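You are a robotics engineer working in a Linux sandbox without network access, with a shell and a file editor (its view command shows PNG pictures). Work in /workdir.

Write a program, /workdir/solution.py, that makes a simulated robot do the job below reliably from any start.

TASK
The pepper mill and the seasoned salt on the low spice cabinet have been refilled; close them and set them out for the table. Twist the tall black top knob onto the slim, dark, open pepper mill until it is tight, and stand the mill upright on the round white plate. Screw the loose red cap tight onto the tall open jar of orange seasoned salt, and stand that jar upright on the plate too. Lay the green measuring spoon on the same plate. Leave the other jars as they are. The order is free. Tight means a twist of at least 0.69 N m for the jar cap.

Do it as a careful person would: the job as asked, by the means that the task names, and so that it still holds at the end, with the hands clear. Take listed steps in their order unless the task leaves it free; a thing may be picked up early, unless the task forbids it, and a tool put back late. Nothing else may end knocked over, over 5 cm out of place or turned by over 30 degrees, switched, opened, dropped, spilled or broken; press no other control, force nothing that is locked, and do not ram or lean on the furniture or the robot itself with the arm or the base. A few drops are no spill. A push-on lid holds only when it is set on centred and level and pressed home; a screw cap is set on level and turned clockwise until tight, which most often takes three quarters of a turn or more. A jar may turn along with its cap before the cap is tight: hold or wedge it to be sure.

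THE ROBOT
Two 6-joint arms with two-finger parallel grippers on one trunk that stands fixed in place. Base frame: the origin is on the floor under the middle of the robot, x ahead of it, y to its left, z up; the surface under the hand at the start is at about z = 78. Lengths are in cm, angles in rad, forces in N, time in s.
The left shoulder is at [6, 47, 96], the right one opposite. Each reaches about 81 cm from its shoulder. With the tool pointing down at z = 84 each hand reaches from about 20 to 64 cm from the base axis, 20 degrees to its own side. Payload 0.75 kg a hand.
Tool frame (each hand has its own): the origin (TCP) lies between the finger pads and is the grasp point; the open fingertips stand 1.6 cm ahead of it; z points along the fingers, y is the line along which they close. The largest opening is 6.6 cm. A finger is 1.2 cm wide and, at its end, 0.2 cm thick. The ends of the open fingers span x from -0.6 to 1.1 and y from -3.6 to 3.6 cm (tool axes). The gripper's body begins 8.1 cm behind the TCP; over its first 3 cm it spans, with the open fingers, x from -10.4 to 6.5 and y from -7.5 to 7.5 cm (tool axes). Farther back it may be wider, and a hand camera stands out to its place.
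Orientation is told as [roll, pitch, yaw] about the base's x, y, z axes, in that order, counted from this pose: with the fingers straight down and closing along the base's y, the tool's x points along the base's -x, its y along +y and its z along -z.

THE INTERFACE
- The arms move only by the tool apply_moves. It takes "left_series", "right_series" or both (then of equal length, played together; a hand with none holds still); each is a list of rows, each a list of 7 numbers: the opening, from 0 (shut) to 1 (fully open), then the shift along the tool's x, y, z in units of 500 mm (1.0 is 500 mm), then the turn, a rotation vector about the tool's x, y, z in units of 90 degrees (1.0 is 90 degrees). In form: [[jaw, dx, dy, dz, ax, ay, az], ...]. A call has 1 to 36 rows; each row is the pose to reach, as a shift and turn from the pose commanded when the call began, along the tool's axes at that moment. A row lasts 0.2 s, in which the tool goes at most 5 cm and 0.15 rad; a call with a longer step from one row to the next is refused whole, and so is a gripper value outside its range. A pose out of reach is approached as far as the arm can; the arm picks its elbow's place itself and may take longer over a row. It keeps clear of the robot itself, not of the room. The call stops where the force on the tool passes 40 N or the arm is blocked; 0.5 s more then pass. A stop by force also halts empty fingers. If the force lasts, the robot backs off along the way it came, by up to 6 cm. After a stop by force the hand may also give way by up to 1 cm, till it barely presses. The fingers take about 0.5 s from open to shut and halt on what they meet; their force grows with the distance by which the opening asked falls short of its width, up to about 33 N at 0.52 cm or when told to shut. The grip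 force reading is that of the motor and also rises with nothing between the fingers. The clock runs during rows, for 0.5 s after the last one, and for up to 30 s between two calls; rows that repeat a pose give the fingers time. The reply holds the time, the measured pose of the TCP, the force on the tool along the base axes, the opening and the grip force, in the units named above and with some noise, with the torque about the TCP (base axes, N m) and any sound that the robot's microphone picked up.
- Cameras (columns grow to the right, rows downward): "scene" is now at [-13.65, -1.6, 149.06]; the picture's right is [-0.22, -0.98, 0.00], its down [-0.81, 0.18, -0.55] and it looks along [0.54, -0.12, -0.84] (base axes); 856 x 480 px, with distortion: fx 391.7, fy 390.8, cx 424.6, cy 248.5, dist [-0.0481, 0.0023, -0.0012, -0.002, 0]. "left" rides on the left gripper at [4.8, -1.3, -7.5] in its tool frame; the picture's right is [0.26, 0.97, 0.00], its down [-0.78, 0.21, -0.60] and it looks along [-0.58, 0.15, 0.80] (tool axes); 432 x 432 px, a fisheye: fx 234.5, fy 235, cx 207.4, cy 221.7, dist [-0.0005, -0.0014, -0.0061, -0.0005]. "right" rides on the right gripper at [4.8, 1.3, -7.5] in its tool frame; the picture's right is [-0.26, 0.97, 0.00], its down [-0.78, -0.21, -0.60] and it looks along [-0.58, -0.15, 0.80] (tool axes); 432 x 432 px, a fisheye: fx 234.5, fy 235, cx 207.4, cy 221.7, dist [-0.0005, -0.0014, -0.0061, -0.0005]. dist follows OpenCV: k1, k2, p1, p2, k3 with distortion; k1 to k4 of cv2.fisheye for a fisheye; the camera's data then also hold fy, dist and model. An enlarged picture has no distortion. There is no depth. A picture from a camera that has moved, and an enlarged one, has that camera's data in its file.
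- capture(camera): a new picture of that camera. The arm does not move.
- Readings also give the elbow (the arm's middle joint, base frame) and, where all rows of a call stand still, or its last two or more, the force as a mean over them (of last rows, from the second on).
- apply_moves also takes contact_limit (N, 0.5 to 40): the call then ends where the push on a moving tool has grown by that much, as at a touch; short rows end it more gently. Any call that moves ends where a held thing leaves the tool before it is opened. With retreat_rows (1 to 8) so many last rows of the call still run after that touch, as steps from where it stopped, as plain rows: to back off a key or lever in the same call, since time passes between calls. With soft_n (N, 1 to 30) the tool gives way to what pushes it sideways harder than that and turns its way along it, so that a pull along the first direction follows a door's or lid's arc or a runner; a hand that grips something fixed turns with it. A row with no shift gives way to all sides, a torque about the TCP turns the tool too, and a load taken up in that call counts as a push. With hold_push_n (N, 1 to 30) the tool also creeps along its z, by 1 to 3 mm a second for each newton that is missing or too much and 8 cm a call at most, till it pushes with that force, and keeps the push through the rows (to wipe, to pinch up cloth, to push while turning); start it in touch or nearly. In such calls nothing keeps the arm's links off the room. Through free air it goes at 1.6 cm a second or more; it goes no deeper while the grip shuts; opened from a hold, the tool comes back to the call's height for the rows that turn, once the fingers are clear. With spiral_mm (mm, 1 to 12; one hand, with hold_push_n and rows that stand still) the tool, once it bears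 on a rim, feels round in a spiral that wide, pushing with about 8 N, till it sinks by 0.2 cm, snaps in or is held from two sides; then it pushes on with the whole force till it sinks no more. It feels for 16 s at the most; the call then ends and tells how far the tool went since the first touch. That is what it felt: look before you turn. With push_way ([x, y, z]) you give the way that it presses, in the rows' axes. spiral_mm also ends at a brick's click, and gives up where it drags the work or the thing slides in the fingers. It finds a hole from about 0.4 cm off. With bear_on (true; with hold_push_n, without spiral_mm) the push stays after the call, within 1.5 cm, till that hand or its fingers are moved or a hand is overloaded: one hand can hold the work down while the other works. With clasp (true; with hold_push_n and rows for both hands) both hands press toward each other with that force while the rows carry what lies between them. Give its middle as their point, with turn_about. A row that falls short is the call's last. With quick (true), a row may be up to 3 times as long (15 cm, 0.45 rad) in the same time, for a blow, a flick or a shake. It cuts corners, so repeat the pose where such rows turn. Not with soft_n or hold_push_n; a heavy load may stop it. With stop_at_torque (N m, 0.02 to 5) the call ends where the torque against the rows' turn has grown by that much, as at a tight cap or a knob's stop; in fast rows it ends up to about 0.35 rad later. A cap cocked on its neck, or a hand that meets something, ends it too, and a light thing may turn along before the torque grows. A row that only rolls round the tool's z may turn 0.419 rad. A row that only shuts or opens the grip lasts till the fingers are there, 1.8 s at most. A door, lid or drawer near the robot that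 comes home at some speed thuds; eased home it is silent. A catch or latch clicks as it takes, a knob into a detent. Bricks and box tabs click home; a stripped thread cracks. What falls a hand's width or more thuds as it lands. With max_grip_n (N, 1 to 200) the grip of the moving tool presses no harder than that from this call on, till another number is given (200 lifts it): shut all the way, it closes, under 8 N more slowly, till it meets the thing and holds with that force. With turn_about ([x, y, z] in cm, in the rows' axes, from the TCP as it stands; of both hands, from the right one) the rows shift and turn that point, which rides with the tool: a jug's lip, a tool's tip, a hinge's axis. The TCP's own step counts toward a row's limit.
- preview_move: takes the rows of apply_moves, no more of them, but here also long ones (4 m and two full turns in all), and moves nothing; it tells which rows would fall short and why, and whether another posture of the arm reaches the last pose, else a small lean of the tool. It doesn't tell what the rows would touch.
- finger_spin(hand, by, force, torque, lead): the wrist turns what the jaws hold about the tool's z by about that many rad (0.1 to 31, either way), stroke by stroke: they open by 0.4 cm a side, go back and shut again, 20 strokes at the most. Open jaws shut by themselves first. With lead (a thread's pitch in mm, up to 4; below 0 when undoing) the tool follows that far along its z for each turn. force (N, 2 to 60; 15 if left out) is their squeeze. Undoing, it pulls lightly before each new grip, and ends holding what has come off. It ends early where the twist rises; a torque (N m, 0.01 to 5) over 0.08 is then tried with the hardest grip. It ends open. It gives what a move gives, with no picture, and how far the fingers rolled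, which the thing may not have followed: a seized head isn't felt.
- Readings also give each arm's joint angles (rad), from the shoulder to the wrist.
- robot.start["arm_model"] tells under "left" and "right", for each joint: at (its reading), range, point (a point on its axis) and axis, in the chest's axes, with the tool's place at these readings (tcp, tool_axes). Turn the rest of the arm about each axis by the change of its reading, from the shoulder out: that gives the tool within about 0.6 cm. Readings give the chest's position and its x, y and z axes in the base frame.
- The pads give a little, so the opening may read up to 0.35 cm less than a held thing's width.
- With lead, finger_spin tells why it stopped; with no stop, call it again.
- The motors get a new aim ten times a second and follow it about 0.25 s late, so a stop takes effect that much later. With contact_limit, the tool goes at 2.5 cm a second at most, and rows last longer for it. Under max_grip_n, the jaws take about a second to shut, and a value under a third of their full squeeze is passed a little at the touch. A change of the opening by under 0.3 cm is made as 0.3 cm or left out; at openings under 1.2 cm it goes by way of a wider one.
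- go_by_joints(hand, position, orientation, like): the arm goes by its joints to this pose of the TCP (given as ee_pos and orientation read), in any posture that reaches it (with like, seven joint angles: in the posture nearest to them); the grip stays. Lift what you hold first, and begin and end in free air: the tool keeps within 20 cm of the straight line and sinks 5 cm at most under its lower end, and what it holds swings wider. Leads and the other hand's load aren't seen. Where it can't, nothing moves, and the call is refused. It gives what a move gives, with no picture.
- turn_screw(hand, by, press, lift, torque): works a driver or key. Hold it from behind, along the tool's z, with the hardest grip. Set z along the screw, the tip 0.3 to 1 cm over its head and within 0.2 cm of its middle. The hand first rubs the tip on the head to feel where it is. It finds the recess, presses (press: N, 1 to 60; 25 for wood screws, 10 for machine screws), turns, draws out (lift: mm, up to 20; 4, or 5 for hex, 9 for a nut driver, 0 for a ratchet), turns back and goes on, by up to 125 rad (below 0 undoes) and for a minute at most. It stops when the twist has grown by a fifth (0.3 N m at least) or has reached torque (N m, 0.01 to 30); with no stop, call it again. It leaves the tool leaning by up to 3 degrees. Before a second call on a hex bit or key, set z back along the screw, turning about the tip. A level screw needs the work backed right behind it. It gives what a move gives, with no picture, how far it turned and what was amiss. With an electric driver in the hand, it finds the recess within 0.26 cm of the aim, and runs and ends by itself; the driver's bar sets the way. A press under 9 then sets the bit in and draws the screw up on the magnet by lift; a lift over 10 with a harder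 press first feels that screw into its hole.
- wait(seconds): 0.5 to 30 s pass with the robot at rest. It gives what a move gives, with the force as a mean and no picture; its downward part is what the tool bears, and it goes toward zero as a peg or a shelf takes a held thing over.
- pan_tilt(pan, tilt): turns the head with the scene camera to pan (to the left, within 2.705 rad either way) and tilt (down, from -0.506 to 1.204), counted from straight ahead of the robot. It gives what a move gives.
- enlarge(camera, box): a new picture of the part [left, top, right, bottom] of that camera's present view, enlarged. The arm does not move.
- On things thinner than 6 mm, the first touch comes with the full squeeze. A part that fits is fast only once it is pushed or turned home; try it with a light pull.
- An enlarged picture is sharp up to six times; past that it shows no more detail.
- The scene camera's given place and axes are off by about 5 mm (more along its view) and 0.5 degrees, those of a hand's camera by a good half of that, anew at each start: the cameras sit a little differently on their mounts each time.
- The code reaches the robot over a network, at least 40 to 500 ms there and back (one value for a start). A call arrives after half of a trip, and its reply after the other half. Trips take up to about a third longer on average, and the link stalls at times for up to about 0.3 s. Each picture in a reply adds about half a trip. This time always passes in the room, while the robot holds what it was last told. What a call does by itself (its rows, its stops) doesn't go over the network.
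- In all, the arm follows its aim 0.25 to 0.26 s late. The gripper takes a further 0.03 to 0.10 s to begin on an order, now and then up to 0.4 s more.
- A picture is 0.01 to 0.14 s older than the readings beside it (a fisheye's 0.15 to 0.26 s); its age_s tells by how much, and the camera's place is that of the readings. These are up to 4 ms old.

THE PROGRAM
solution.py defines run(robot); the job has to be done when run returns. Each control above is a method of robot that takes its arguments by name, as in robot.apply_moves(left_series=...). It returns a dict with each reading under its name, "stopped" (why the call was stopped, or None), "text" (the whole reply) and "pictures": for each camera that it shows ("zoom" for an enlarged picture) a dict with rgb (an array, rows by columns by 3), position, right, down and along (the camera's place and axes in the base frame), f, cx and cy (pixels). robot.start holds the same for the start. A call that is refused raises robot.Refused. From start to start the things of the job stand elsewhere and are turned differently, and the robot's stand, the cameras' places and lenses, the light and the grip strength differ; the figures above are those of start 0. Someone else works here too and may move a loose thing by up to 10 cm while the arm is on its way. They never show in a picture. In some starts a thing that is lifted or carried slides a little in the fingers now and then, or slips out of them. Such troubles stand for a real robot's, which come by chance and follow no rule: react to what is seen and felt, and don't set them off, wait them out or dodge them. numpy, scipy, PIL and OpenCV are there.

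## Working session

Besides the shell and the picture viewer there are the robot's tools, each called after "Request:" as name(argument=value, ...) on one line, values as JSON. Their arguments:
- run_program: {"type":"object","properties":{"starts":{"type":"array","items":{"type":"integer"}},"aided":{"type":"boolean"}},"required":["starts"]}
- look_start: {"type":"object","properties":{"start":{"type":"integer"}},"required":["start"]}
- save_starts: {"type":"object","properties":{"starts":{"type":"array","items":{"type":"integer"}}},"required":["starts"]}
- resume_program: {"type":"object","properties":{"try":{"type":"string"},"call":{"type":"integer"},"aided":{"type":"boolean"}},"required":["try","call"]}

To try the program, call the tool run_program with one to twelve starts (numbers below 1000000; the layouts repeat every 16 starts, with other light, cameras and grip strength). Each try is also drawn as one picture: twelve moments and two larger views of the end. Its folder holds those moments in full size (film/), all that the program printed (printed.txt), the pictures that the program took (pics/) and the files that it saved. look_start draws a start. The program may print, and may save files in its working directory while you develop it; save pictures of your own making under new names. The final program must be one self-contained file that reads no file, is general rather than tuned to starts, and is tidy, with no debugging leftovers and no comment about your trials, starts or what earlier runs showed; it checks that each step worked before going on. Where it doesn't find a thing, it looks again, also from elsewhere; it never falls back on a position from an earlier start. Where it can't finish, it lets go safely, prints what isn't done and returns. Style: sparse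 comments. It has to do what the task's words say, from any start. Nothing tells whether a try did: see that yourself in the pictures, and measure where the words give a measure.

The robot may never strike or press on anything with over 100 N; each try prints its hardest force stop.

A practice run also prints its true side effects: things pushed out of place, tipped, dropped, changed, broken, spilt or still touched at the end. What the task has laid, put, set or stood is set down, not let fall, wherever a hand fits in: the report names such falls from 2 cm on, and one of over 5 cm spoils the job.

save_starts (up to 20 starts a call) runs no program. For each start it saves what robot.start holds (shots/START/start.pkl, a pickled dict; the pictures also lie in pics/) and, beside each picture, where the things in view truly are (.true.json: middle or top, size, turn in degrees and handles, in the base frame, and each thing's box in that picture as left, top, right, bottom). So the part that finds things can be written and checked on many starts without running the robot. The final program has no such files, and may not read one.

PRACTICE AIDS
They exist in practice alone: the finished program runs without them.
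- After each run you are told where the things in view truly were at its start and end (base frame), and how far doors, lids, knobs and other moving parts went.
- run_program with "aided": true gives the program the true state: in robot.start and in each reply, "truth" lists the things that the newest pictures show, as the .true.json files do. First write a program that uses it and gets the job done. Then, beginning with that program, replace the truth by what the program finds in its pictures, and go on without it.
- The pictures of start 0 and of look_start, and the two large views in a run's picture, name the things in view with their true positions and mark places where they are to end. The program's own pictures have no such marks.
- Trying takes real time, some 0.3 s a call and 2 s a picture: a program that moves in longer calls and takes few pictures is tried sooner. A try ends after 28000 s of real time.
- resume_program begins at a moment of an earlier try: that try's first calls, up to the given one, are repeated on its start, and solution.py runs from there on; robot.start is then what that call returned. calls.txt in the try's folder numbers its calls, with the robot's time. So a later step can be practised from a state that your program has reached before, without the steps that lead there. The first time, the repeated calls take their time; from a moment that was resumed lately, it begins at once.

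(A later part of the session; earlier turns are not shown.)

Request:
run_program(starts=[900000,900001,900002,900003,900005,900006,900007,900008,900009,900011,900013,900015])

```text
start 900000: the program ran to its end; ended at 782 s after 472 calls; force stops 0; side effects: none; picture: runs/028_start900000/film.png
truly, at the start (base frame, cm): peppercorns jar middle [32.3, 0.2, 84.2], turned -82.0 degrees; dinner plate middle [51.0, 0.0, 79.2], turned -90.0 degrees; seasoned salt jar middle [31.8, 8.7, 86.4], turned 114.0 degrees; teaspoon measure middle [26.4, -23.1, 78.4], turned -17.0 degrees; spray cap middle [27.0, -34.0, 97.0], turned -75.0 degrees; jar cap middle [45.0, -22.0, 93.5], turned -72.0 degrees; jar cap middle [28.0, 17.0, 79.1], turned -90.0 degrees; jar cap middle [27.0, 2.0, 79.8], turned -90.0 degrees; meat tenderizer jar middle [45.0, -22.0, 86.1], turned -72.0 degrees; cooking spray can middle [27.0, -34.0, 88.0], turned -75.0 degrees; jar cap middle [43.0, -36.8, 97.0], turned -72.0 degrees; jar cap middle [53.0, -25.4, 94.5], turned -72.0 degrees; jar cap middle [30.0, -38.9, 89.5], turned -72.0 degrees; celery salt jar middle [63.7, 5.0, 106.0], turned -45.0 degrees; jar cap middle [63.7, 5.0, 111.1], turned -45.0 degrees; jar cap middle [63.7, -13.8, 110.3], turned -57.0 degrees
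truly, at the end (base frame, cm): peppercorns jar middle [54.9, -3.5, 84.8], turned -79.0 degrees; dinner plate middle [51.1, -0.1, 79.2], turned -89.0 degrees; seasoned salt jar middle [48.1, 2.6, 87.0], turned 97.0 degrees; teaspoon measure middle [50.9, -1.2, 79.0], turned 48.0 degrees; spray cap middle [27.0, -34.0, 97.0], turned -75.0 degrees; jar cap middle [30.0, -38.9, 89.5], turned -72.0 degrees; cooking spray can middle [27.0, -34.0, 88.0], turned -75.0 degrees; jar cap middle [43.0, -36.8, 97.0], turned -72.0 degrees; jar cap middle [33.0, -43.0, 85.7], turned -72.0 degrees; popcorn salt jar middle [30.0, -38.9, 84.1], turned -72.0 degrees; jar cap middle [45.0, -22.0, 93.5], turned -72.0 degrees; steak seasoning jar middle [43.0, -36.8, 87.9], turned -72.0 degrees; white pepper jar middle [33.0, -43.0, 82.1], turned -72.0 degrees; jar cap middle [53.0, -40.9, 96.5], turned -72.0 degrees; jar cap middle [53.0, -25.4, 94.5], turned -72.0 degrees; meat tenderizer jar middle [45.0, -22.0, 86.1], turned -72.0 degrees
truly, parts that move: wide spice cabinet drawer slides from 0 (shut) to 300 (open) mm: 0 at the start, 0 to 0 on the way, 0 at the end

start 900001: the program ran to its end; ended at 800 s after 420 calls; force stops 0; side effects: none; picture: runs/028_start900001/film.png
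truly, at the start (base frame, cm): peppercorns jar middle [32.7, -7.7, 84.2], turned -25.0 degrees; dinner plate middle [51.0, -5.0, 79.2], turned -90.0 degrees; seasoned salt jar middle [29.0, 4.6, 86.4], turned -95.0 degrees; teaspoon measure middle [26.0, -23.1, 78.4], turned -66.0 degrees; spray cap middle [27.0, -39.0, 97.0], turned -75.0 degrees; jar cap middle [45.0, -27.0, 93.5], turned -72.0 degrees; jar cap middle [28.0, 12.0, 79.1], turned -90.0 degrees; jar cap middle [43.0, -41.8, 97.0], turned -72.0 degrees; jar cap middle [53.0, -30.4, 94.5], turned -72.0 degrees; jar cap middle [27.0, -3.0, 79.8], turned -90.0 degrees; meat tenderizer jar middle [45.0, -27.0, 86.1], turned -72.0 degrees; cooking spray can middle [27.0, -39.0, 88.0], turned -75.0 degrees; jar cap middle [30.0, -43.9, 89.5], turned -72.0 degrees; ranch mix box middle [62.1, -23.3, 103.3], turned -90.0 degrees; jar cap middle [63.7, -18.7, 110.3], turned -57.0 degrees; garlic powder jar middle [63.7, -18.7, 105.6], turned -57.0 degrees
truly, at the end (base frame, cm): peppercorns jar middle [52.2, -9.9, 84.8], turned -46.0 degrees; dinner plate middle [51.0, -5.0, 79.2], turned -90.0 degrees; seasoned salt jar middle [48.2, -2.0, 87.0], turned -112.0 degrees; teaspoon measure middle [49.6, -7.4, 79.0], turned -137.0 degrees; spray cap middle [27.0, -39.0, 97.0], turned -75.0 degrees; jar cap middle [30.0, -43.9, 89.5], turned -72.0 degrees; cooking spray can middle [27.0, -39.0, 88.0], turned -75.0 degrees; jar cap middle [43.0, -41.8, 97.0], turned -72.0 degrees; jar cap middle [45.0, -27.0, 93.5], turned -72.0 degrees; popcorn salt jar middle [30.0, -43.9, 84.1], turned -72.0 degrees; jar cap middle [33.0, -48.0, 85.7], turned -72.0 degrees; steak seasoning jar middle [43.0, -41.8, 87.9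], turned -72.0 degrees; white pepper jar middle [33.0, -48.0, 82.1], turned -72.0 degrees; jar cap middle [53.0, -30.4, 94.5], turned -72.0 degrees; meat tenderizer jar middle [45.0, -27.0, 86.1], turned -72.0 degrees; jar cap middle [53.0, -45.9, 96.5], turned -72.0 degrees
truly, parts that move: wide spice cabinet drawer slides from 0 (shut) to 300 (open) mm: 0 at the start, 0 to 0 on the way, 0 at the end

start 900002: the program ran to its end; ended at 957 s after 537 calls; force stops 0; side effects: none; picture: runs/028_start900002/film.png
truly, at the start (base frame, cm): peppercorns jar middle [28.2, 1.2, 84.2], turned 153.0 degrees; dinner plate middle [51.0, 5.0, 79.2], turned -90.0 degrees; seasoned salt jar middle [29.4, 14.3, 86.4], turned 171.0 degrees; teaspoon measure middle [34.5, -17.1, 78.4], turned 166.0 degrees; jar cap middle [45.0, -17.0, 93.5], turned -72.0 degrees; spray cap middle [27.0, -29.0, 97.0], turned -75.0 degrees; jar cap middle [27.0, 7.0, 79.8], turned -90.0 degrees; meat tenderizer jar middle [45.0, -17.0, 86.1], turned -72.0 degrees; cooking spray can middle [27.0, -29.0, 88.0], turned -75.0 degrees; jar cap middle [28.0, 22.0, 79.1], turned -90.0 degrees; jar cap middle [53.0, -20.4, 94.5], turned -72.0 degrees; jar cap middle [43.0, -31.8, 97.0], turned -72.0 degrees; jar cap middle [30.0, -33.9, 89.5], turned -72.0 degrees; jar cap middle [63.7, 10.0, 111.1], turned -45.0 degrees; celery salt jar middle [63.7, 10.0, 106.0], turned -45.0 degrees; onion salt jar middle [63.7, 15.1, 120.5], turned -52.0 degrees
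truly, at the end (base frame, cm): peppercorns jar middle [54.8, 1.5, 84.8], turned -142.0 degrees; dinner plate middle [51.0, 5.0, 79.2], turned -90.0 degrees; seasoned salt jar middle [48.1, 7.6, 87.0], turned -173.0 degrees; teaspoon measure middle [50.1, 2.5, 79.0], turned -132.0 degrees; spray cap middle [27.0, -29.0, 97.0], turned -75.0 degrees; jar cap middle [30.0, -33.9, 89.5], turned -72.0 degrees; cooking spray can middle [27.0, -29.0, 88.0], turned -75.0 degrees; jar cap middle [43.0, -31.8, 97.0], turned -72.0 degrees; jar cap middle [33.0, -38.0, 85.7], turned -72.0 degrees; popcorn salt jar middle [30.0, -33.9, 84.1], turned -72.0 degrees; white pepper jar middle [33.0, -38.0, 82.1], turned -72.0 degrees; steak seasoning jar middle [43.0, -31.8, 87.9], turned -72.0 degrees; jar cap middle [45.0, -17.0, 93.5], turned -72.0 degrees; jar cap middle [53.0, -35.9, 96.5], turned -72.0 degrees; jar cap middle [53.0, -20.4, 94.5], turned -72.0 degrees; meat tenderizer jar middle [45.0, -17.0, 86.1], turned -72.0 degrees
truly, parts that move: wide spice cabinet drawer slides from 0 (shut) to 300 (open) mm: 0 at the start, 0 to 0 on the way, 0 at the end

start 900003: the program ran to its end; ended at 693 s after 382 calls; force stops 0; side effects: none; picture: runs/028_start900003/film.png
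truly, at the start (base frame, cm): peppercorns jar middle [30.9, -11.2, 84.2], turned 136.0 degrees; dinner plate middle [51.0, -5.0, 79.2], turned -90.0 degrees; seasoned salt jar middle [39.5, 16.6, 86.4], turned 4.0 degrees; teaspoon measure middle [30.2, -29.3, 78.4], turned 177.0 degrees; jar cap middle [45.0, -27.0, 93.5], turned -72.0 degrees; spray cap middle [27.0, -39.0, 97.0], turned -75.0 degrees; meat tenderizer jar middle [45.0, -27.0, 86.1], turned -72.0 degrees; jar cap middle [43.0, -41.8, 97.0], turned -72.0 degrees; jar cap middle [53.0, -30.4, 94.5], turned -72.0 degrees; cooking spray can middle [27.0, -39.0, 88.0], turned -75.0 degrees; jar cap middle [28.0, 12.0, 79.1], turned -90.0 degrees; jar cap middle [27.0, -3.0, 79.8], turned -90.0 degrees; jar cap middle [30.0, -43.9, 89.5], turned -72.0 degrees; ranch mix box middle [62.1, -23.3, 103.3], turned -90.0 degrees; jar cap middle [63.7, -18.7, 110.3], turned -57.0 degrees; garlic powder jar middle [63.7, -18.7, 105.6], turned -57.0 degrees
truly, at the end (base frame, cm): peppercorns jar middle [54.3, -8.8, 84.8], turned 45.0 degrees; dinner plate middle [51.0, -5.0, 79.2], turned -90.0 degrees; seasoned salt jar middle [48.2, -1.8, 87.0], turned -11.0 degrees; teaspoon measure middle [50.9, -6.2, 79.0], turned 44.0 degrees; spray cap middle [27.0, -39.0, 97.0], turned -75.0 degrees; jar cap middle [30.0, -43.9, 89.5], turned -72.0 degrees; cooking spray can middle [27.0, -39.0, 88.0], turned -75.0 degrees; jar cap middle [43.0, -41.8, 97.0], turned -72.0 degrees; jar cap middle [45.0, -27.0, 93.5], turned -72.0 degrees; popcorn salt jar middle [30.0, -43.9, 84.1], turned -72.0 degrees; jar cap middle [33.0, -48.0, 85.7], turned -72.0 degrees; steak seasoning jar middle [43.0, -41.8, 87.9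], turned -72.0 degrees; jar cap middle [53.0, -30.4, 94.5], turned -72.0 degrees; meat tenderizer jar middle [45.0, -27.0, 86.1], turned -72.0 degrees; jar cap middle [53.0, -45.9, 96.5], turned -72.0 degrees; minced onion jar middle [53.0, -30.4, 86.6], turned -72.0 degrees

start 900005: the program ran to its end; ended at 837 s after 499 calls; force stops 0; side effects: none; picture: runs/028_start900005/film.png
truly, at the start (base frame, cm): peppercorns jar middle [33.5, -7.6, 84.2], turned 78.0 degrees; dinner plate middle [56.0, 0.0, 79.2], turned -90.0 degrees; seasoned salt jar middle [43.9, 20.8, 86.4], turned 95.0 degrees; teaspoon measure middle [40.0, -21.8, 78.4], turned -71.0 degrees; jar cap middle [33.0, 17.0, 79.1], turned -90.0 degrees; spray cap middle [32.0, -34.0, 97.0], turned -75.0 degrees; jar cap middle [32.0, 2.0, 79.8], turned -90.0 degrees; jar cap middle [50.0, -22.0, 93.5], turned -72.0 degrees; cooking spray can middle [32.0, -34.0, 88.0], turned -75.0 degrees; meat tenderizer jar middle [50.0, -22.0, 86.1], turned -72.0 degrees; jar cap middle [35.0, -38.9, 89.5], turned -72.0 degrees; jar cap middle [48.0, -36.8, 97.0], turned -72.0 degrees; celery salt jar middle [68.7, 5.0, 106.0], turned -45.0 degrees; jar cap middle [68.7, 5.0, 111.1], turned -45.0 degrees; jar cap middle [58.0, -25.4, 94.5], turned -72.0 degrees; bay leaves jar middle [68.7, -0.6, 106.0], turned -48.0 degrees
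truly, at the end (base frame, cm): peppercorns jar middle [59.5, -3.9, 84.8], turned 103.0 degrees; dinner plate middle [56.0, 0.0, 79.2], turned -90.0 degrees; seasoned salt jar middle [53.1, 3.2, 87.0], turned 80.0 degrees; teaspoon measure middle [56.1, -1.1, 79.0], turned 43.0 degrees; spray cap middle [32.0, -34.0, 97.0], turned -75.0 degrees; jar cap middle [35.0, -38.9, 89.5], turned -72.0 degrees; cooking spray can middle [32.0, -34.0, 88.0], turned -75.0 degrees; jar cap middle [48.0, -36.8, 97.0], turned -72.0 degrees; popcorn salt jar middle [35.0, -38.9, 84.1], turned -72.0 degrees; jar cap middle [38.0, -43.0, 85.7], turned -72.0 degrees; white pepper jar middle [38.0, -43.0, 82.1], turned -72.0 degrees; jar cap middle [50.0, -22.0, 93.5], turned -72.0 degrees; steak seasoning jar middle [48.0, -36.8, 87.9], turned -72.0 degrees; jar cap middle [58.0, -40.9, 96.5], turned -72.0 degrees; meat tenderizer jar middle [50.0, -22.0, 86.1], turned -72.0 degrees; jar cap middle [58.0, -25.4, 94.5], turned -72.0 degrees
truly, parts that move: wide spice cabinet drawer slides from 0 (shut) to 300 (open) mm: 0 at the start, 0 to 0 on the way, 0 at the end

start 900006: the program ran to its end; ended at 717 s after 444 calls; force stops 0; side effects: none; picture: runs/028_start900006/film.png
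truly, at the start (base frame, cm): peppercorns jar middle [28.8, -7.5, 84.2], turned 154.0 degrees; dinner plate middle [50.9, 11.8, 79.2], turned 5.0 degrees; seasoned salt jar middle [28.3, 8.9, 86.4], turned 127.0 degrees; teaspoon measure middle [38.1, -19.4, 78.4], turned -99.0 degrees; jar cap middle [45.0, -22.0, 93.5], turned -72.0 degrees; spray cap middle [27.0, -34.0, 97.0], turned -75.0 degrees; jar cap middle [27.0, 2.0, 79.8], turned -90.0 degrees; jar cap middle [28.0, 17.0, 79.1], turned -90.0 degrees; meat tenderizer jar middle [45.0, -22.0, 86.1], turned -72.0 degrees; cooking spray can middle [27.0, -34.0, 88.0], turned -75.0 degrees; jar cap middle [53.0, -25.4, 94.5], turned -72.0 degrees; jar cap middle [43.0, -36.8, 97.0], turned -72.0 degrees; celery salt jar middle [63.7, 5.0, 106.0], turned -45.0 degrees; jar cap middle [63.7, 5.0, 111.1], turned -45.0 degrees; jar cap middle [30.0, -38.9, 89.5], turned -72.0 degrees; onion salt jar middle [63.7, 10.1, 120.5], turned -52.0 degrees
truly, at the end (base frame, cm): peppercorns jar middle [47.6, 7.6, 84.8], turned 173.0 degrees; dinner plate middle [50.9, 11.8, 79.2], turned 5.0 degrees; seasoned salt jar middle [53.5, 14.7, 87.0], turned 124.0 degrees; teaspoon measure middle [49.7, 11.7, 79.0], turned 140.0 degrees; spray cap middle [27.0, -34.0, 97.0], turned -75.0 degrees; jar cap middle [30.0, -38.9, 89.5], turned -72.0 degrees; cooking spray can middle [27.0, -34.0, 88.0], turned -75.0 degrees; jar cap middle [43.0, -36.8, 97.0], turned -72.0 degrees; jar cap middle [33.0, -43.0, 85.7], turned -72.0 degrees; popcorn salt jar middle [30.0, -38.9, 84.1], turned -72.0 degrees; jar cap middle [45.0, -22.0, 93.5], turned -72.0 degrees; steak seasoning jar middle [43.0, -36.8, 87.9], turned -72.0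 degrees; white pepper jar middle [33.0, -43.0, 82.1], turned -72.0 degrees; jar cap middle [53.0, -40.9, 96.5], turned -72.0 degrees; jar cap middle [53.0, -25.4, 94.5], turned -72.0 degrees; meat tenderizer jar middle [45.0, -22.0, 86.1], turned -72.0 degrees

start 900007: the program ran to its end; ended at 817 s after 451 calls; force stops 0; side effects: none; picture: runs/028_start900007/film.png
truly, at the start (base frame, cm): peppercorns jar middle [32.8, -12.0, 84.2], turned 169.0 degrees; dinner plate middle [52.7, 2.6, 79.2], turned 87.0 degrees; seasoned salt jar middle [32.2, 3.6, 86.4], turned 72.0 degrees; teaspoon measure middle [28.5, -28.2, 78.4], turned -151.0 degrees; jar cap middle [45.0, -27.0, 93.5], turned -72.0 degrees; spray cap middle [27.0, -39.0, 97.0], turned -75.0 degrees; jar cap middle [28.0, 12.0, 79.1], turned -90.0 degrees; jar cap middle [27.0, -3.0, 79.8], turned -90.0 degrees; meat tenderizer jar middle [45.0, -27.0, 86.1], turned -72.0 degrees; jar cap middle [53.0, -30.4, 94.5], turned -72.0 degrees; jar cap middle [43.0, -41.8, 97.0], turned -72.0 degrees; cooking spray can middle [27.0, -39.0, 88.0], turned -75.0 degrees; ranch mix box middle [62.1, -23.3, 103.3], turned -90.0 degrees; jar cap middle [63.7, -18.7, 110.3], turned -57.0 degrees; jar cap middle [30.0, -43.9, 89.5], turned -72.0 degrees; garlic powder jar middle [63.7, -18.7, 105.6], turned -57.0 degrees
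truly, at the end (base frame, cm): peppercorns jar middle [54.3, -2.3, 84.8], turned 110.0 degrees; dinner plate middle [52.7, 2.6, 79.2], turned 87.0 degrees; seasoned salt jar middle [50.0, 5.4, 87.0], turned 84.0 degrees; teaspoon measure middle [52.9, 1.6, 79.0], turned 47.0 degrees; spray cap middle [27.0, -39.0, 97.0], turned -75.0 degrees; jar cap middle [30.0, -43.9, 89.5], turned -72.0 degrees; cooking spray can middle [27.0, -39.0, 88.0], turned -75.0 degrees; jar cap middle [43.0, -41.8, 97.0], turned -72.0 degrees; jar cap middle [45.0, -27.0, 93.5], turned -72.0 degrees; popcorn salt jar middle [30.0, -43.9, 84.1], turned -72.0 degrees; jar cap middle [33.0, -48.0, 85.7], turned -72.0 degrees; steak seasoning jar middle [43.0, -41.8, 87.9], turned -72.0 degrees; white pepper jar middle [33.0, -48.0, 82.1], turned -72.0 degrees; meat tenderizer jar middle [45.0, -27.0, 86.1], turned -72.0 degrees; jar cap middle [53.0, -30.4, 94.5], turned -72.0 degrees; jar cap middle [53.0, -45.9, 96.5], turned -72.0 degrees

start 900008: the program ran to its end; ended at 833 s after 506 calls; force stops 0; side effects: none; picture: runs/028_start900008/film.png
truly, at the start (base frame, cm): peppercorns jar middle [33.6, -8.6, 84.2], turned -87.0 degrees; dinner plate middle [51.0, 0.0, 79.2], turned -90.0 degrees; seasoned salt jar middle [34.0, 10.0, 86.4], turned -90.0 degrees; teaspoon measure middle [27.8, -22.8, 78.4], turned 15.0 degrees; jar cap middle [45.0, -22.0, 93.5], turned -72.0 degrees; spray cap middle [27.0, -34.0, 97.0], turned -75.0 degrees; jar cap middle [28.0, 17.0, 79.1], turned -90.0 degrees; jar cap middle [27.0, 2.0, 79.8], turned -90.0 degrees; meat tenderizer jar middle [45.0, -22.0, 86.1], turned -72.0 degrees; cooking spray can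 middle [27.0, -34.0, 88.0], turned -75.0 degrees; jar cap middle [53.0, -25.4, 94.5], turned -72.0 degrees; celery salt jar middle [63.7, 5.0, 106.0], turned -45.0 degrees; jar cap middle [43.0, -36.8, 97.0], turned -72.0 degrees; jar cap middle [63.7, 5.0, 111.1], turned -45.0 degrees; jar cap middle [30.0, -38.9, 89.5], turned -72.0 degrees; bay leaves jar middle [63.7, -0.6, 106.0], turned -48.0 degrees
truly, at the end (base frame, cm): peppercorns jar middle [54.8, -3.4, 84.8], turned -91.0 degrees; dinner plate middle [51.0, 0.0, 79.2], turned -90.0 degrees; seasoned salt jar middle [46.8, 0.8, 87.0], turned -92.0 degrees; teaspoon measure middle [50.9, -1.2, 79.0], turned -134.0 degrees; spray cap middle [27.0, -34.0, 97.0], turned -75.0 degrees; jar cap middle [30.0, -38.9, 89.5], turned -72.0 degrees; cooking spray can middle [27.0, -34.0, 88.0], turned -75.0 degrees; jar cap middle [43.0, -36.8, 97.0], turned -72.0 degrees; jar cap middle [33.0, -43.0, 85.7], turned -72.0 degrees; popcorn salt jar middle [30.0, -38.9, 84.1], turned -72.0 degrees; jar cap middle [45.0, -22.0, 93.5], turned -72.0 degrees; steak seasoning jar middle [43.0, -36.8, 87.9], turned -72.0 degrees; white pepper jar middle [33.0, -43.0, 82.1], turned -72.0 degrees; jar cap middle [53.0, -40.9, 96.5], turned -72.0 degrees; jar cap middle [53.0, -25.4, 94.5], turned -72.0 degrees; meat tenderizer jar middle [45.0, -22.0, 86.1], turned -72.0 degrees
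the pepper mill has moved
the pepper mill has moved

start 900009: the program ran to its end; ended at 721 s after 441 calls; force stops 0; side effects: none; picture: runs/028_start900009/film.png
truly, at the start (base frame, cm): peppercorns jar middle [33.6, -12.0, 84.2], turned 63.0 degrees; dinner plate middle [51.0, -5.0, 79.2], turned -90.0 degrees; seasoned salt jar middle [29.2, 4.3, 86.4], turned -29.0 degrees; teaspoon measure middle [25.8, -12.7, 78.4], turned -70.0 degrees; jar cap middle [45.0, -27.0, 93.5], turned -72.0 degrees; spray cap middle [27.0, -39.0, 97.0], turned -75.0 degrees; jar cap middle [53.0, -30.4, 94.5], turned -72.0 degrees; meat tenderizer jar middle [45.0, -27.0, 86.1], turned -72.0 degrees; jar cap middle [43.0, -41.8, 97.0], turned -72.0 degrees; jar cap middle [28.0, 12.0, 79.1], turned -90.0 degrees; ranch mix box middle [62.1, -23.4, 103.3], turned -90.0 degrees; cooking spray can middle [27.0, -39.0, 88.0], turned -75.0 degrees; minced onion jar middle [53.0, -30.4, 86.6], turned -72.0 degrees; jar cap middle [27.0, -3.0, 79.8], turned -90.0 degrees; gravy mix box middle [62.3, -27.8, 102.7], turned -90.0 degrees; jar cap middle [30.0, -43.9, 89.5], turned -72.0 degrees
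truly, at the end (base frame, cm): peppercorns jar middle [52.4, -9.8, 84.8], turned 42.0 degrees; dinner plate middle [50.9, -4.9, 79.2], turned -90.0 degrees; seasoned salt jar middle [48.2, -1.7, 87.0], turned -46.0 degrees; teaspoon measure middle [50.9, -6.1, 79.0], turned 43.0 degrees; spray cap middle [27.0, -39.0, 97.0], turned -75.0 degrees; jar cap middle [30.0, -43.9, 89.5], turned -72.0 degrees; cooking spray can middle [27.0, -39.0, 88.0], turned -75.0 degrees; jar cap middle [43.0, -41.8, 97.0], turned -72.0 degrees; jar cap middle [45.0, -27.0, 93.5], turned -72.0 degrees; popcorn salt jar middle [30.0, -43.9, 84.1], turned -72.0 degrees; jar cap middle [33.0, -48.0, 85.7], turned -72.0 degrees; steak seasoning jar middle [43.0, -41.8, 87.9], turned -72.0 degrees; white pepper jar middle [33.0, -48.0, 82.1], turned -72.0 degrees; jar cap middle [53.0, -30.4, 94.5], turned -72.0 degrees; meat tenderizer jar middle [45.0, -27.0, 86.1], turned -72.0 degrees; jar cap middle [53.0, -45.9, 96.5], turned -72.0 degrees
truly, parts that move: wide spice cabinet drawer slides from 0 (shut) to 300 (open) mm: 0 at the start, 0 to 0 on the way, 0 at the end

start 900011: the program ran to its end; ended at 752 s after 493 calls; force stops 0; side effects: none; picture: runs/028_start900011/film.png
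truly, at the start (base frame, cm): peppercorns jar middle [23.5, -3.7, 84.2], turned 98.0 degrees; dinner plate middle [51.0, 0.0, 79.2], turned -90.0 degrees; seasoned salt jar middle [34.0, 10.0, 86.4], turned -90.0 degrees; teaspoon measure middle [24.9, -15.0, 78.3], turned -10.0 degrees; jar cap middle [45.0, -22.0, 93.5], turned -72.0 degrees; spray cap middle [27.0, -34.0, 97.0], turned -75.0 degrees; meat tenderizer jar middle [45.0, -22.0, 86.1], turned -72.0 degrees; jar cap middle [43.0, -36.8, 97.0], turned -72.0 degrees; jar cap middle [53.0, -25.4, 94.5], turned -72.0 degrees; cooking spray can middle [27.0, -34.0, 88.0], turned -75.0 degrees; jar cap middle [30.0, -38.9, 89.5], turned -72.0 degrees; steak seasoning jar middle [43.0, -36.8, 87.9], turned -72.0 degrees; minced onion jar middle [53.0, -25.4, 86.6], turned -72.0 degrees; ranch mix box middle [62.1, -18.3, 103.3], turned -90.0 degrees; jar cap middle [28.0, 17.0, 79.1], turned -90.0 degrees; jar cap middle [27.0, 2.0, 79.8], turned -90.0 degrees
truly, at the end (base frame, cm): peppercorns jar middle [54.9, -3.4, 84.8], turned -4.0 degrees; dinner plate middle [51.0, 0.0, 79.2], turned -90.0 degrees; seasoned salt jar middle [48.1, 2.9, 87.0], turned -107.0 degrees; teaspoon measure middle [51.1, -1.2, 79.0], turned -133.0 degrees; spray cap middle [27.0, -34.0, 97.0], turned -75.0 degrees; jar cap middle [30.0, -38.9, 89.5], turned -72.0 degrees; cooking spray can middle [27.0, -34.0, 88.0], turned -75.0 degrees; jar cap middle [43.0, -36.8, 97.0], turned -72.0 degrees; jar cap middle [33.0, -43.0, 85.7], turned -72.0 degrees; popcorn salt jar middle [30.0, -38.9, 84.1], turned -72.0 degrees; jar cap middle [45.0, -22.0, 93.5], turned -72.0 degrees; steak seasoning jar middle [43.0, -36.8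, 87.9], turned -72.0 degrees; white pepper jar middle [33.0, -43.0, 82.1], turned -72.0 degrees; jar cap middle [53.0, -40.9, 96.5], turned -72.0 degrees; jar cap middle [53.0, -25.4, 94.5], turned -72.0 degrees; meat tenderizer jar middle [45.0, -22.0, 86.1], turned -72.0 degrees
truly, parts that move: wide spice cabinet drawer slides from 0 (shut) to 300 (open) mm: 0 at the start, 0 to 0 on the way, 0 at the end

start 900013: the program ran to its end; ended at 695 s after 396 calls; force stops 0; side effects: none; picture: runs/028_start900013/film.png
truly, at the start (base frame, cm): peppercorns jar middle [34.1, -1.2, 84.2], turned 102.0 degrees; dinner plate middle [51.0, 0.0, 79.2], turned -90.0 degrees; seasoned salt jar middle [37.9, 20.1, 86.4], turned 167.0 degrees; teaspoon measure middle [34.6, -21.9, 78.4], turned 17.0 degrees; jar cap middle [28.0, 17.0, 79.1], turned -90.0 degrees; jar cap middle [45.0, -22.0, 93.5], turned -72.0 degrees; jar cap middle [27.0, 2.0, 79.8], turned -90.0 degrees; spray cap middle [27.0, -34.0, 97.0], turned -75.0 degrees; meat tenderizer jar middle [45.0, -22.0, 86.1], turned -72.0 degrees; celery salt jar middle [63.7, 5.0, 106.0], turned -45.0 degrees; jar cap middle [53.0, -25.4, 94.5], turned -72.0 degrees; jar cap middle [63.7, 5.0, 111.1], turned -45.0 degrees; cooking spray can middle [27.0, -34.0, 88.0], turned -75.0 degrees; onion salt jar middle [63.7, 10.1, 120.5], turned -52.0 degrees; bay leaves jar middle [63.7, -0.6, 106.0], turned -48.0 degrees; jar cap middle [43.0, -36.8, 97.0], turned -72.0 degrees
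truly, at the end (base frame, cm): peppercorns jar middle [54.9, -3.4, 84.8], turned 104.0 degrees; dinner plate middle [51.0, 0.0, 79.2], turned -90.0 degrees; seasoned salt jar middle [48.1, 2.8, 87.0], turned 155.0 degrees; teaspoon measure middle [51.0, -1.1, 79.0], turned 46.0 degrees; spray cap middle [27.0, -34.0, 97.0], turned -75.0 degrees; jar cap middle [30.0, -38.9, 89.5], turned -72.0 degrees; cooking spray can middle [27.0, -34.0, 88.0], turned -75.0 degrees; jar cap middle [43.0, -36.8, 97.0], turned -72.0 degrees; jar cap middle [33.0, -43.0, 85.7], turned -72.0 degrees; popcorn salt jar middle [30.0, -38.9, 84.1], turned -72.0 degrees; jar cap middle [45.0, -22.0, 93.5], turned -72.0 degrees; steak seasoning jar middle [43.0, -36.8, 87.9], turned -72.0 degrees; white pepper jar middle [33.0, -43.0, 82.1], turned -72.0 degrees; jar cap middle [53.0, -40.9, 96.5], turned -72.0 degrees; jar cap middle [53.0, -25.4, 94.5], turned -72.0 degrees; meat tenderizer jar middle [45.0, -22.0, 86.1], turned -72.0 degrees

start 900015: the program ran to its end; ended at 658 s after 423 calls; force stops 0; side effects: none; picture: runs/028_start900015/film.png
truly, at the start (base frame, cm): peppercorns jar middle [38.6, 7.6, 84.2], turned -20.0 degrees; dinner plate middle [56.0, 0.0, 79.2], turned -90.0 degrees; seasoned salt jar middle [31.8, 8.2, 86.4], turned 98.0 degrees; teaspoon measure middle [31.7, -20.8, 78.4], turned -99.0 degrees; jar cap middle [33.0, 17.0, 79.1], turned -90.0 degrees; spray cap middle [32.0, -34.0, 97.0], turned -75.0 degrees; jar cap middle [32.0, 2.0, 79.8], turned -90.0 degrees; jar cap middle [50.0, -22.0, 93.5], turned -72.0 degrees; cooking spray can middle [32.0, -34.0, 88.0], turned -75.0 degrees; meat tenderizer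 jar middle [50.0, -22.0, 86.1], turned -72.0 degrees; jar cap middle [35.0, -38.9, 89.5], turned -72.0 degrees; jar cap middle [48.0, -36.8, 97.0], turned -72.0 degrees; celery salt jar middle [68.7, 5.0, 106.0], turned -45.0 degrees; jar cap middle [58.0, -25.4, 94.5], turned -72.0 degrees; jar cap middle [68.7, 5.0, 111.1], turned -45.0 degrees; onion salt jar middle [68.7, 10.1, 120.5], turned -52.0 degrees
truly, at the end (base frame, cm): peppercorns jar middle [59.5, -3.7, 84.8], turned -19.0 degrees; dinner plate middle [56.0, 0.0, 79.2], turned -90.0 degrees; seasoned salt jar middle [53.4, 3.0, 87.0], turned 83.0 degrees; teaspoon measure middle [55.8, -1.1, 79.0], turned 43.0 degrees; spray cap middle [32.0, -34.0, 97.0], turned -75.0 degrees; jar cap middle [35.0, -38.9, 89.5], turned -72.0 degrees; cooking spray can middle [32.0, -34.0, 88.0], turned -75.0 degrees; jar cap middle [48.0, -36.8, 97.0], turned -72.0 degrees; popcorn salt jar middle [35.0, -38.9, 84.1], turned -72.0 degrees; jar cap middle [38.0, -43.0, 85.7], turned -72.0 degrees; white pepper jar middle [38.0, -43.0, 82.1], turned -72.0 degrees; jar cap middle [50.0, -22.0, 93.5], turned -72.0 degrees; steak seasoning jar middle [48.0, -36.8, 87.9], turned -72.0 degrees; jar cap middle [58.0, -40.9, 96.5], turned -72.0 degrees; meat tenderizer jar middle [50.0, -22.0, 86.1], turned -72.0 degrees; jar cap middle [58.0, -25.4, 94.5], turned -72.0 degrees
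truly, parts that move: wide spice cabinet drawer slides from 0 (shut) to 300 (open) mm: 0 at the start, 0 to 0 on the way, 0 at the end
```

```bash
cd /workdir && ls runs/028_start900008 runs/028_start900008/film; sed -n 60,75p runs/028_start900008/calls.txt | cut -c1-220; for f in runs/028_*/printed.txt; do echo "$f: $(cat $f | tr '\n' ';')"; done; grep -c 'left the tool\|stopped' runs/028_*/calls.txt
```

```text
runs/028_start900008:
calls.txt
film
film.png
pics
printed.txt
solution.py

runs/028_start900008/film:
00_0s.png
01_35s.png
02_62s.png
03_105s.png
04_135s.png
05_196s.png
06_249s.png
07_354s.png
08_441s.png
09_610s.png
10_718s.png
11_833s.png
60 124.8 s enlarge
61 127.2 s apply_moves
62 133.7 s apply_moves
63 133.9 s enlarge
64 135.2 s wait
65 135.4 s capture
66 137.2 s apply_moves
67 138.5 s apply_moves
68 140.4 s apply_moves
69 141.7 s apply_moves
70 143.2 s apply_moves
71 145.2 s apply_moves
72 158.2 s apply_moves
73 161.1 s apply_moves
74 162.2 s wait
75 162.4 s capture
runs/028_start900000/printed.txt: 
runs/028_start900001/printed.txt: 
runs/028_start900002/printed.txt: 
runs/028_start900003/printed.txt: 
runs/028_start900005/printed.txt: 
runs/028_start900006/printed.txt: 
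runs/028_start900007/printed.txt: 
runs/028_start900008/printed.txt: the pepper mill has moved;the pepper mill has moved;
runs/028_start900009/printed.txt: 
runs/028_start900011/printed.txt: 
runs/028_start900013/printed.txt: 
runs/028_start900015/printed.txt: 
runs/028_start900000/calls.txt:0
runs/028_start900001/calls.txt:0
runs/028_start900002/calls.txt:0
runs/028_start900003/calls.txt:0
runs/028_start900005/calls.txt:0
runs/028_start900006/calls.txt:0
runs/028_start900007/calls.txt:0
runs/028_start900008/calls.txt:0
runs/028_start900009/calls.txt:0
runs/028_start900011/calls.txt:0
runs/028_start900013/calls.txt:0
runs/028_start900015/calls.txt:0
```

View /workdir/runs/028_start900008/film.png

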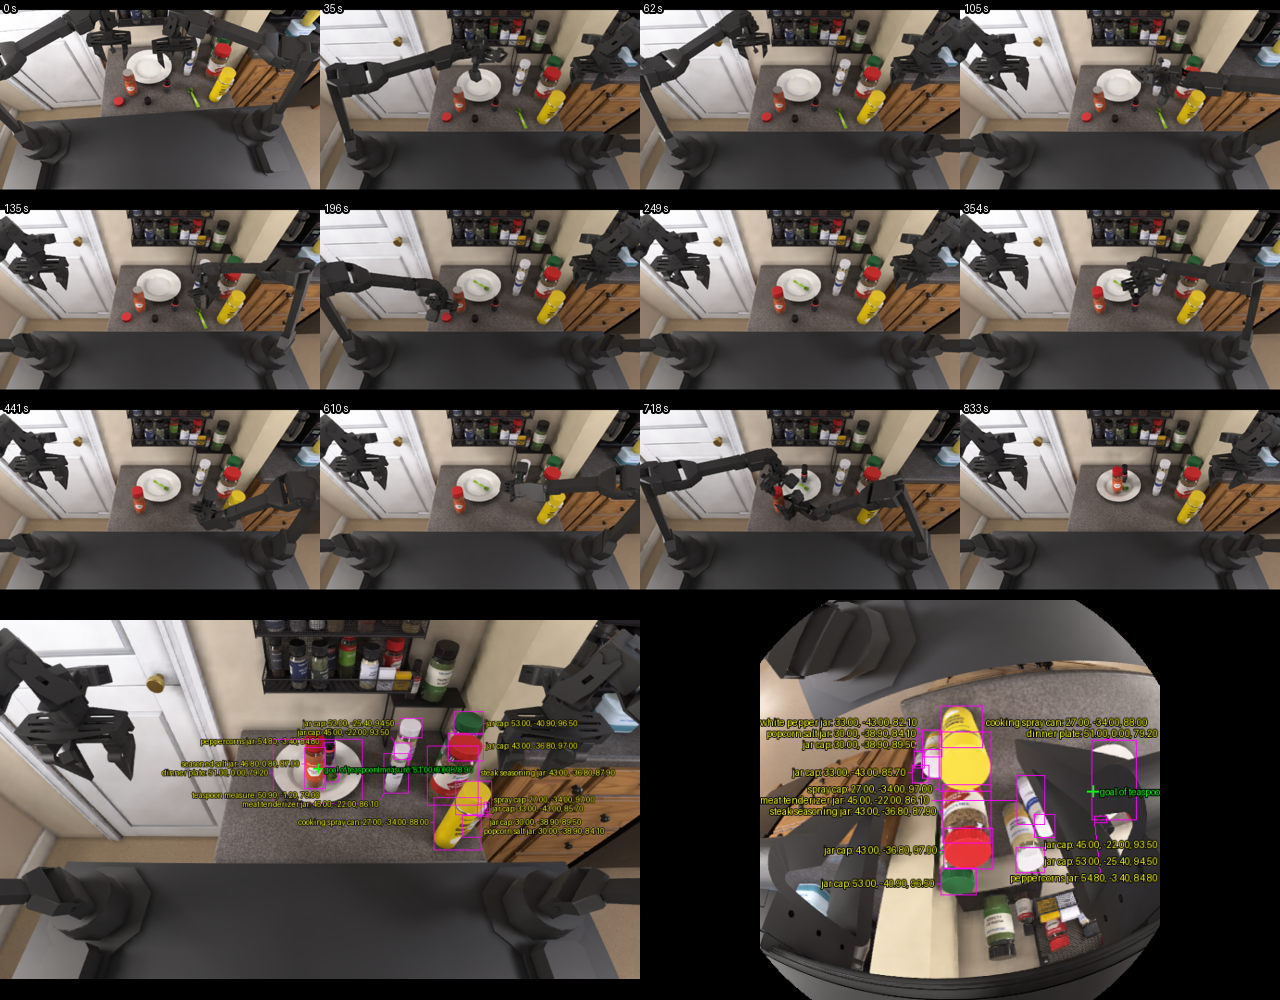

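```bash
cd /workdir && awk '$2>245 && $2<470 && $4!="apply_moves" && $4!="wait"' runs/028_start900008/calls.txt | tr '\n' ';'; echo; ls runs/028_start900008/pics | grep png | tr '\n' ' '
```

```text
115 245.2 s capture;117 249.0 s enlarge;120 257.9 s enlarge;122 259.4 s capture;133 281.5 s capture;143 305.1 s capture;152 327.6 s capture;166 361.5 s capture;168 365.3 s enlarge;171 374.1 s go_by_joints;173 376.5 s enlarge;175 378.0 s capture;181 391.9 s capture;182 392.2 s enlarge;185 396.0 s capture;186 396.2 s enlarge;188 399.4 s go_by_joints;191 402.6 s capture;192 402.9 s enlarge;195 406.6 s capture;196 406.9 s enlarge;199 410.8 s capture;200 411.1 s enlarge;203 415.0 s capture;204 415.3 s enlarge;207 419.0 s capture;208 419.3 s enlarge;211 423.1 s capture;212 423.4 s enlarge;215 427.1 s capture;216 427.4 s enlarge;219 431.2 s capture;220 431.4 s enlarge;223 435.2 s capture;224 435.4 s enlarge;233 457.1 s enlarge;236 464.2 s go_by_joints;238 467.5 s enlarge;240 468.9 s capture;
000_left.png 000_right.png 000_scene.png 005_scene.png 006_zoom.png 007_zoom.png 008_zoom.png 012_left.png 016_left.png 020_left.png 024_left.png 030_left.png 037_left.png 041_left.png 046_right.png 050_right.png 054_right.png 058_right.png 064_right.png 071_right.png 075_right.png 077_zoom.png 081_zoom.png 084_right.png 096_right.png 097_zoom.png 110_zoom.png 114_zoom.png 116_left.png 127_left.png 143_left.png 146_zoom.png 149_zoom.png 151_right.png 164_right.png 175_right.png 185_right.png 201_right.png 203_zoom.png 209_zoom.png 211_right.png 217_right.png 218_zoom.png 222_right.png 223_zoom.png 228_right.png 229_zoom.png 232_right.png 233_zoom.png 236_right.png 237_zoom.png 240_right.png 241_zoom.png 245_right.png 246_zoom.png 249_right.png 250_zoom.png 253_right.png 254_zoom.png 257_right.png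 258_zoom.png 261_right.png 262_zoom.png 272_zoom.png 278_zoom.png 280_left.png 292_right.png 365_zoom.png 368_zoom.png 370_right.png 376_right.png 377_zoom.png 380_right.png 381_zoom.png 385_right.png 386_zoom.png 389_right.png 390_zoom.png 393_right.png 394_zoom.png 397_right.png 398_zoom.png 401_right.png 402_zoom.png 405_right.png 406_zoom.png 416_zoom.png 421_zoom.png 423_right.png 434_left.png 484_zoom.png 490_zoom.png 492_right.png 500_right.png 501_zoom.png 504_right.png 505_zoom.png 508_right.png 509_zoom.png 512_right.png 513_zoom.png 515_right.png 516_zoom.png 517_zoom.png 519_right.png 520_zoom.png 523_right.png 524_zoom.png 526_right.png 527_zoom.png 528_zoom.png 530_right.png 531_zoom.png 535_right.png 536_zoom.png 539_right.png 540_zoom.png 543_right.png 544_zoom.png 556_zoom.png 
```

```bash
cd /workdir && md5sum solution.py dev/final_028.py && wc -l solution.py && ls runs | tail -15 && cat runs/028_start900008/printed.txt | head -40; ls runs/028_start900008/pics | grep -E '^(51[0-9]|52[0-9])'
```

```text
93b94e04ea28d03475ca9da74ba52d2e  solution.py
93b94e04ea28d03475ca9da74ba52d2e  dev/final_028.py
1929 solution.py
027_start15
027_start2
027_start6
028_start900000
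028_start900001
028_start900002
028_start900003
028_start900005
028_start900006
028_start900007
028_start900008
028_start900009
028_start900011
028_start900013
028_start900015
the pepper mill has moved
the pepper mill has moved
512_right.json
512_right.png
513_zoom.json
513_zoom.png
515_right.json
515_right.png
516_zoom.json
516_zoom.png
517_zoom.json
517_zoom.png
519_right.json
519_right.png
520_zoom.json
520_zoom.png
523_right.json
523_right.png
524_zoom.json
524_zoom.png
526_right.json
526_right.png
527_zoom.json
527_zoom.png
528_zoom.json
528_zoom.png
```

View /workdir/runs/028_start900008/pics/515_right.png

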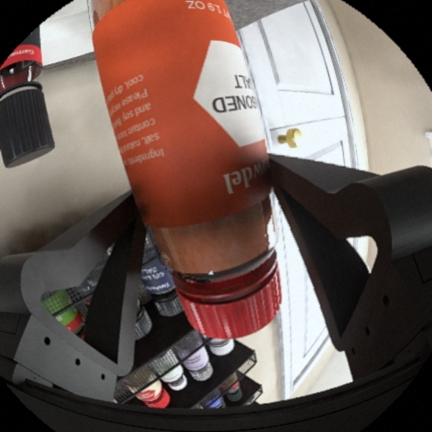

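View /workdir/runs/028_start900008/pics/516_zoom.png

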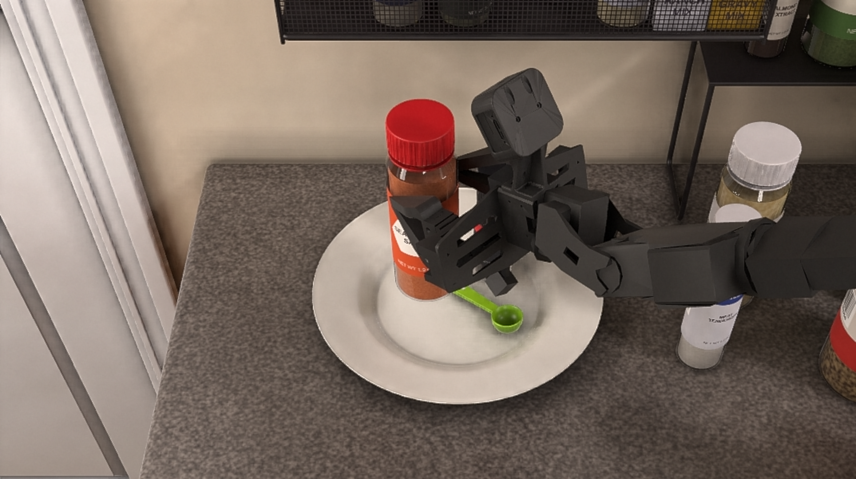

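View /workdir/runs/028_start900008/pics/527_zoom.png

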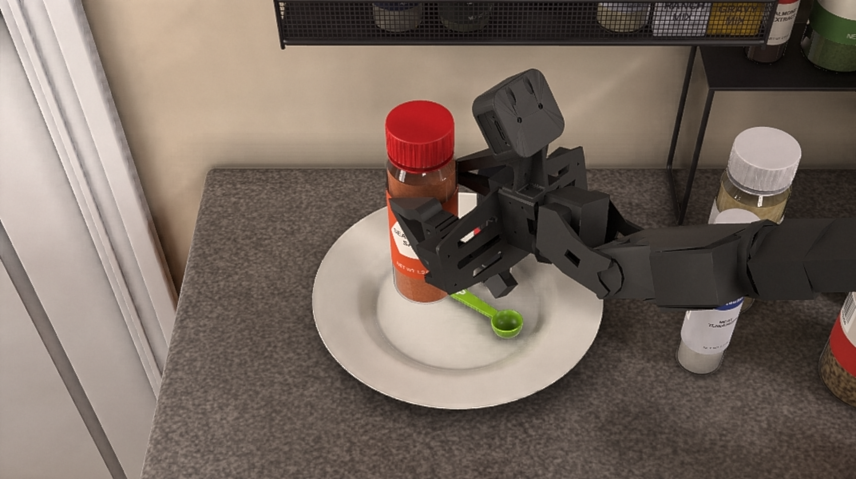

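```bash
cd /workdir && grep -n "has moved" solution.py; grep -n "def check_places" -A45 solution.py; ls runs/028_start900008; for d in runs/028_*; do echo "$d: $(cat $d/printed.txt | tr '\n' ';')"; done
```

```text
1371:            raise Trouble(f"the {thing.name} has moved")
1386:                    raise Trouble(f"the {thing.name} has moved")
1378:    def check_places(self, sights, near):
1379-        """Make sure that what is in sight near a point still stands where it did."""
1380-        for thing in self.world.loose:
1381-            before = thing.pose
1382-            if before is not None and thing.distance(near) < 20:
1383-                gone = self.track(thing, sights) == 0 and not self.find(thing, sights)
1384-                moved, thing.pose = norm(thing.pose[0] - before[0]) > 1.2, before
1385-                if gone or moved:
1386-                    raise Trouble(f"the {thing.name} has moved")
1387-
1388-    def load_sights(self, arm):
1389-        return [self.hand_sight(arm), self.scene_sight(arm.pose[0] - 6 * UP, 2.5)]
1390-
1391-    def measure_grip(self, arm, sights):
1392-        """See how the held thing lies in the fingers now."""
1393-        thing, tool = arm.load, arm.pose
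1394-        sights = self.unhidden(sights, thing)
1395-        p, R = compose(tool, thing.grip)
1396-        about = (PAD - thing.grip[0]) @ thing.grip[1][:, 2]
1397-        feet = p + np.outer(np.linspace(-1, 1, 121), R @ thing.slide)
1398-        parts, fits = thing.parts + thing.faint, []
1399-        for foot in (p, feet[(likeness(sights, parts, feet, R, 0.2) - 0.01 * norm(feet - p)).argmax()]):
1400-            for loose, doubt in ((SLID, 0), (PIVOTED, 0.13)):
1401-                pose = foot, R
1402-                for reach in (1.0, 0.4):
1403-                    pose, share, _ = fit(sights, parts, pose, loose, tool[1], reach, about)
1404-                fits.append((doubt + 0.02 * norm(pose[0] - p) - share, (pose, share)))
1405-        pose, share = cheapest(fits)[1]
1406-        grip = compose(invert(tool), pose)
1407-        if share > 0.3:
1408-            thing.grip = grip
1409-
1410-
1411-# ------------------------------------------------------- picking and placing
1412-
1413-HANDLE_POINTS = ((0.0, 0.8), (0.4, -1.3), (1.0, 2.2), (1.2, -3.4))
1414-SKEWS = np.array([0, -20, 20, -40, 40]) * DEG
1415-
1416-
1417-def opening_for(thing):
1418-    return np.clip(2 * thing.radius + 2.0, 3.6, FULL_OPENING)
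1419-
1420-
1421-def approach(pose):
1422-    return [pose, backed(pose, AWAY / 2), backed(pose, AWAY)]
1423-
calls.txt
film
film.png
pics
printed.txt
solution.py
runs/028_start900000: 
runs/028_start900001: 
runs/028_start900002: 
runs/028_start900003: 
runs/028_start900005: 
runs/028_start900006: 
runs/028_start900007: 
runs/028_start900008: the pepper mill has moved;the pepper mill has moved;
runs/028_start900009: 
runs/028_start900011: 
runs/028_start900013: 
runs/028_start900015: 
```

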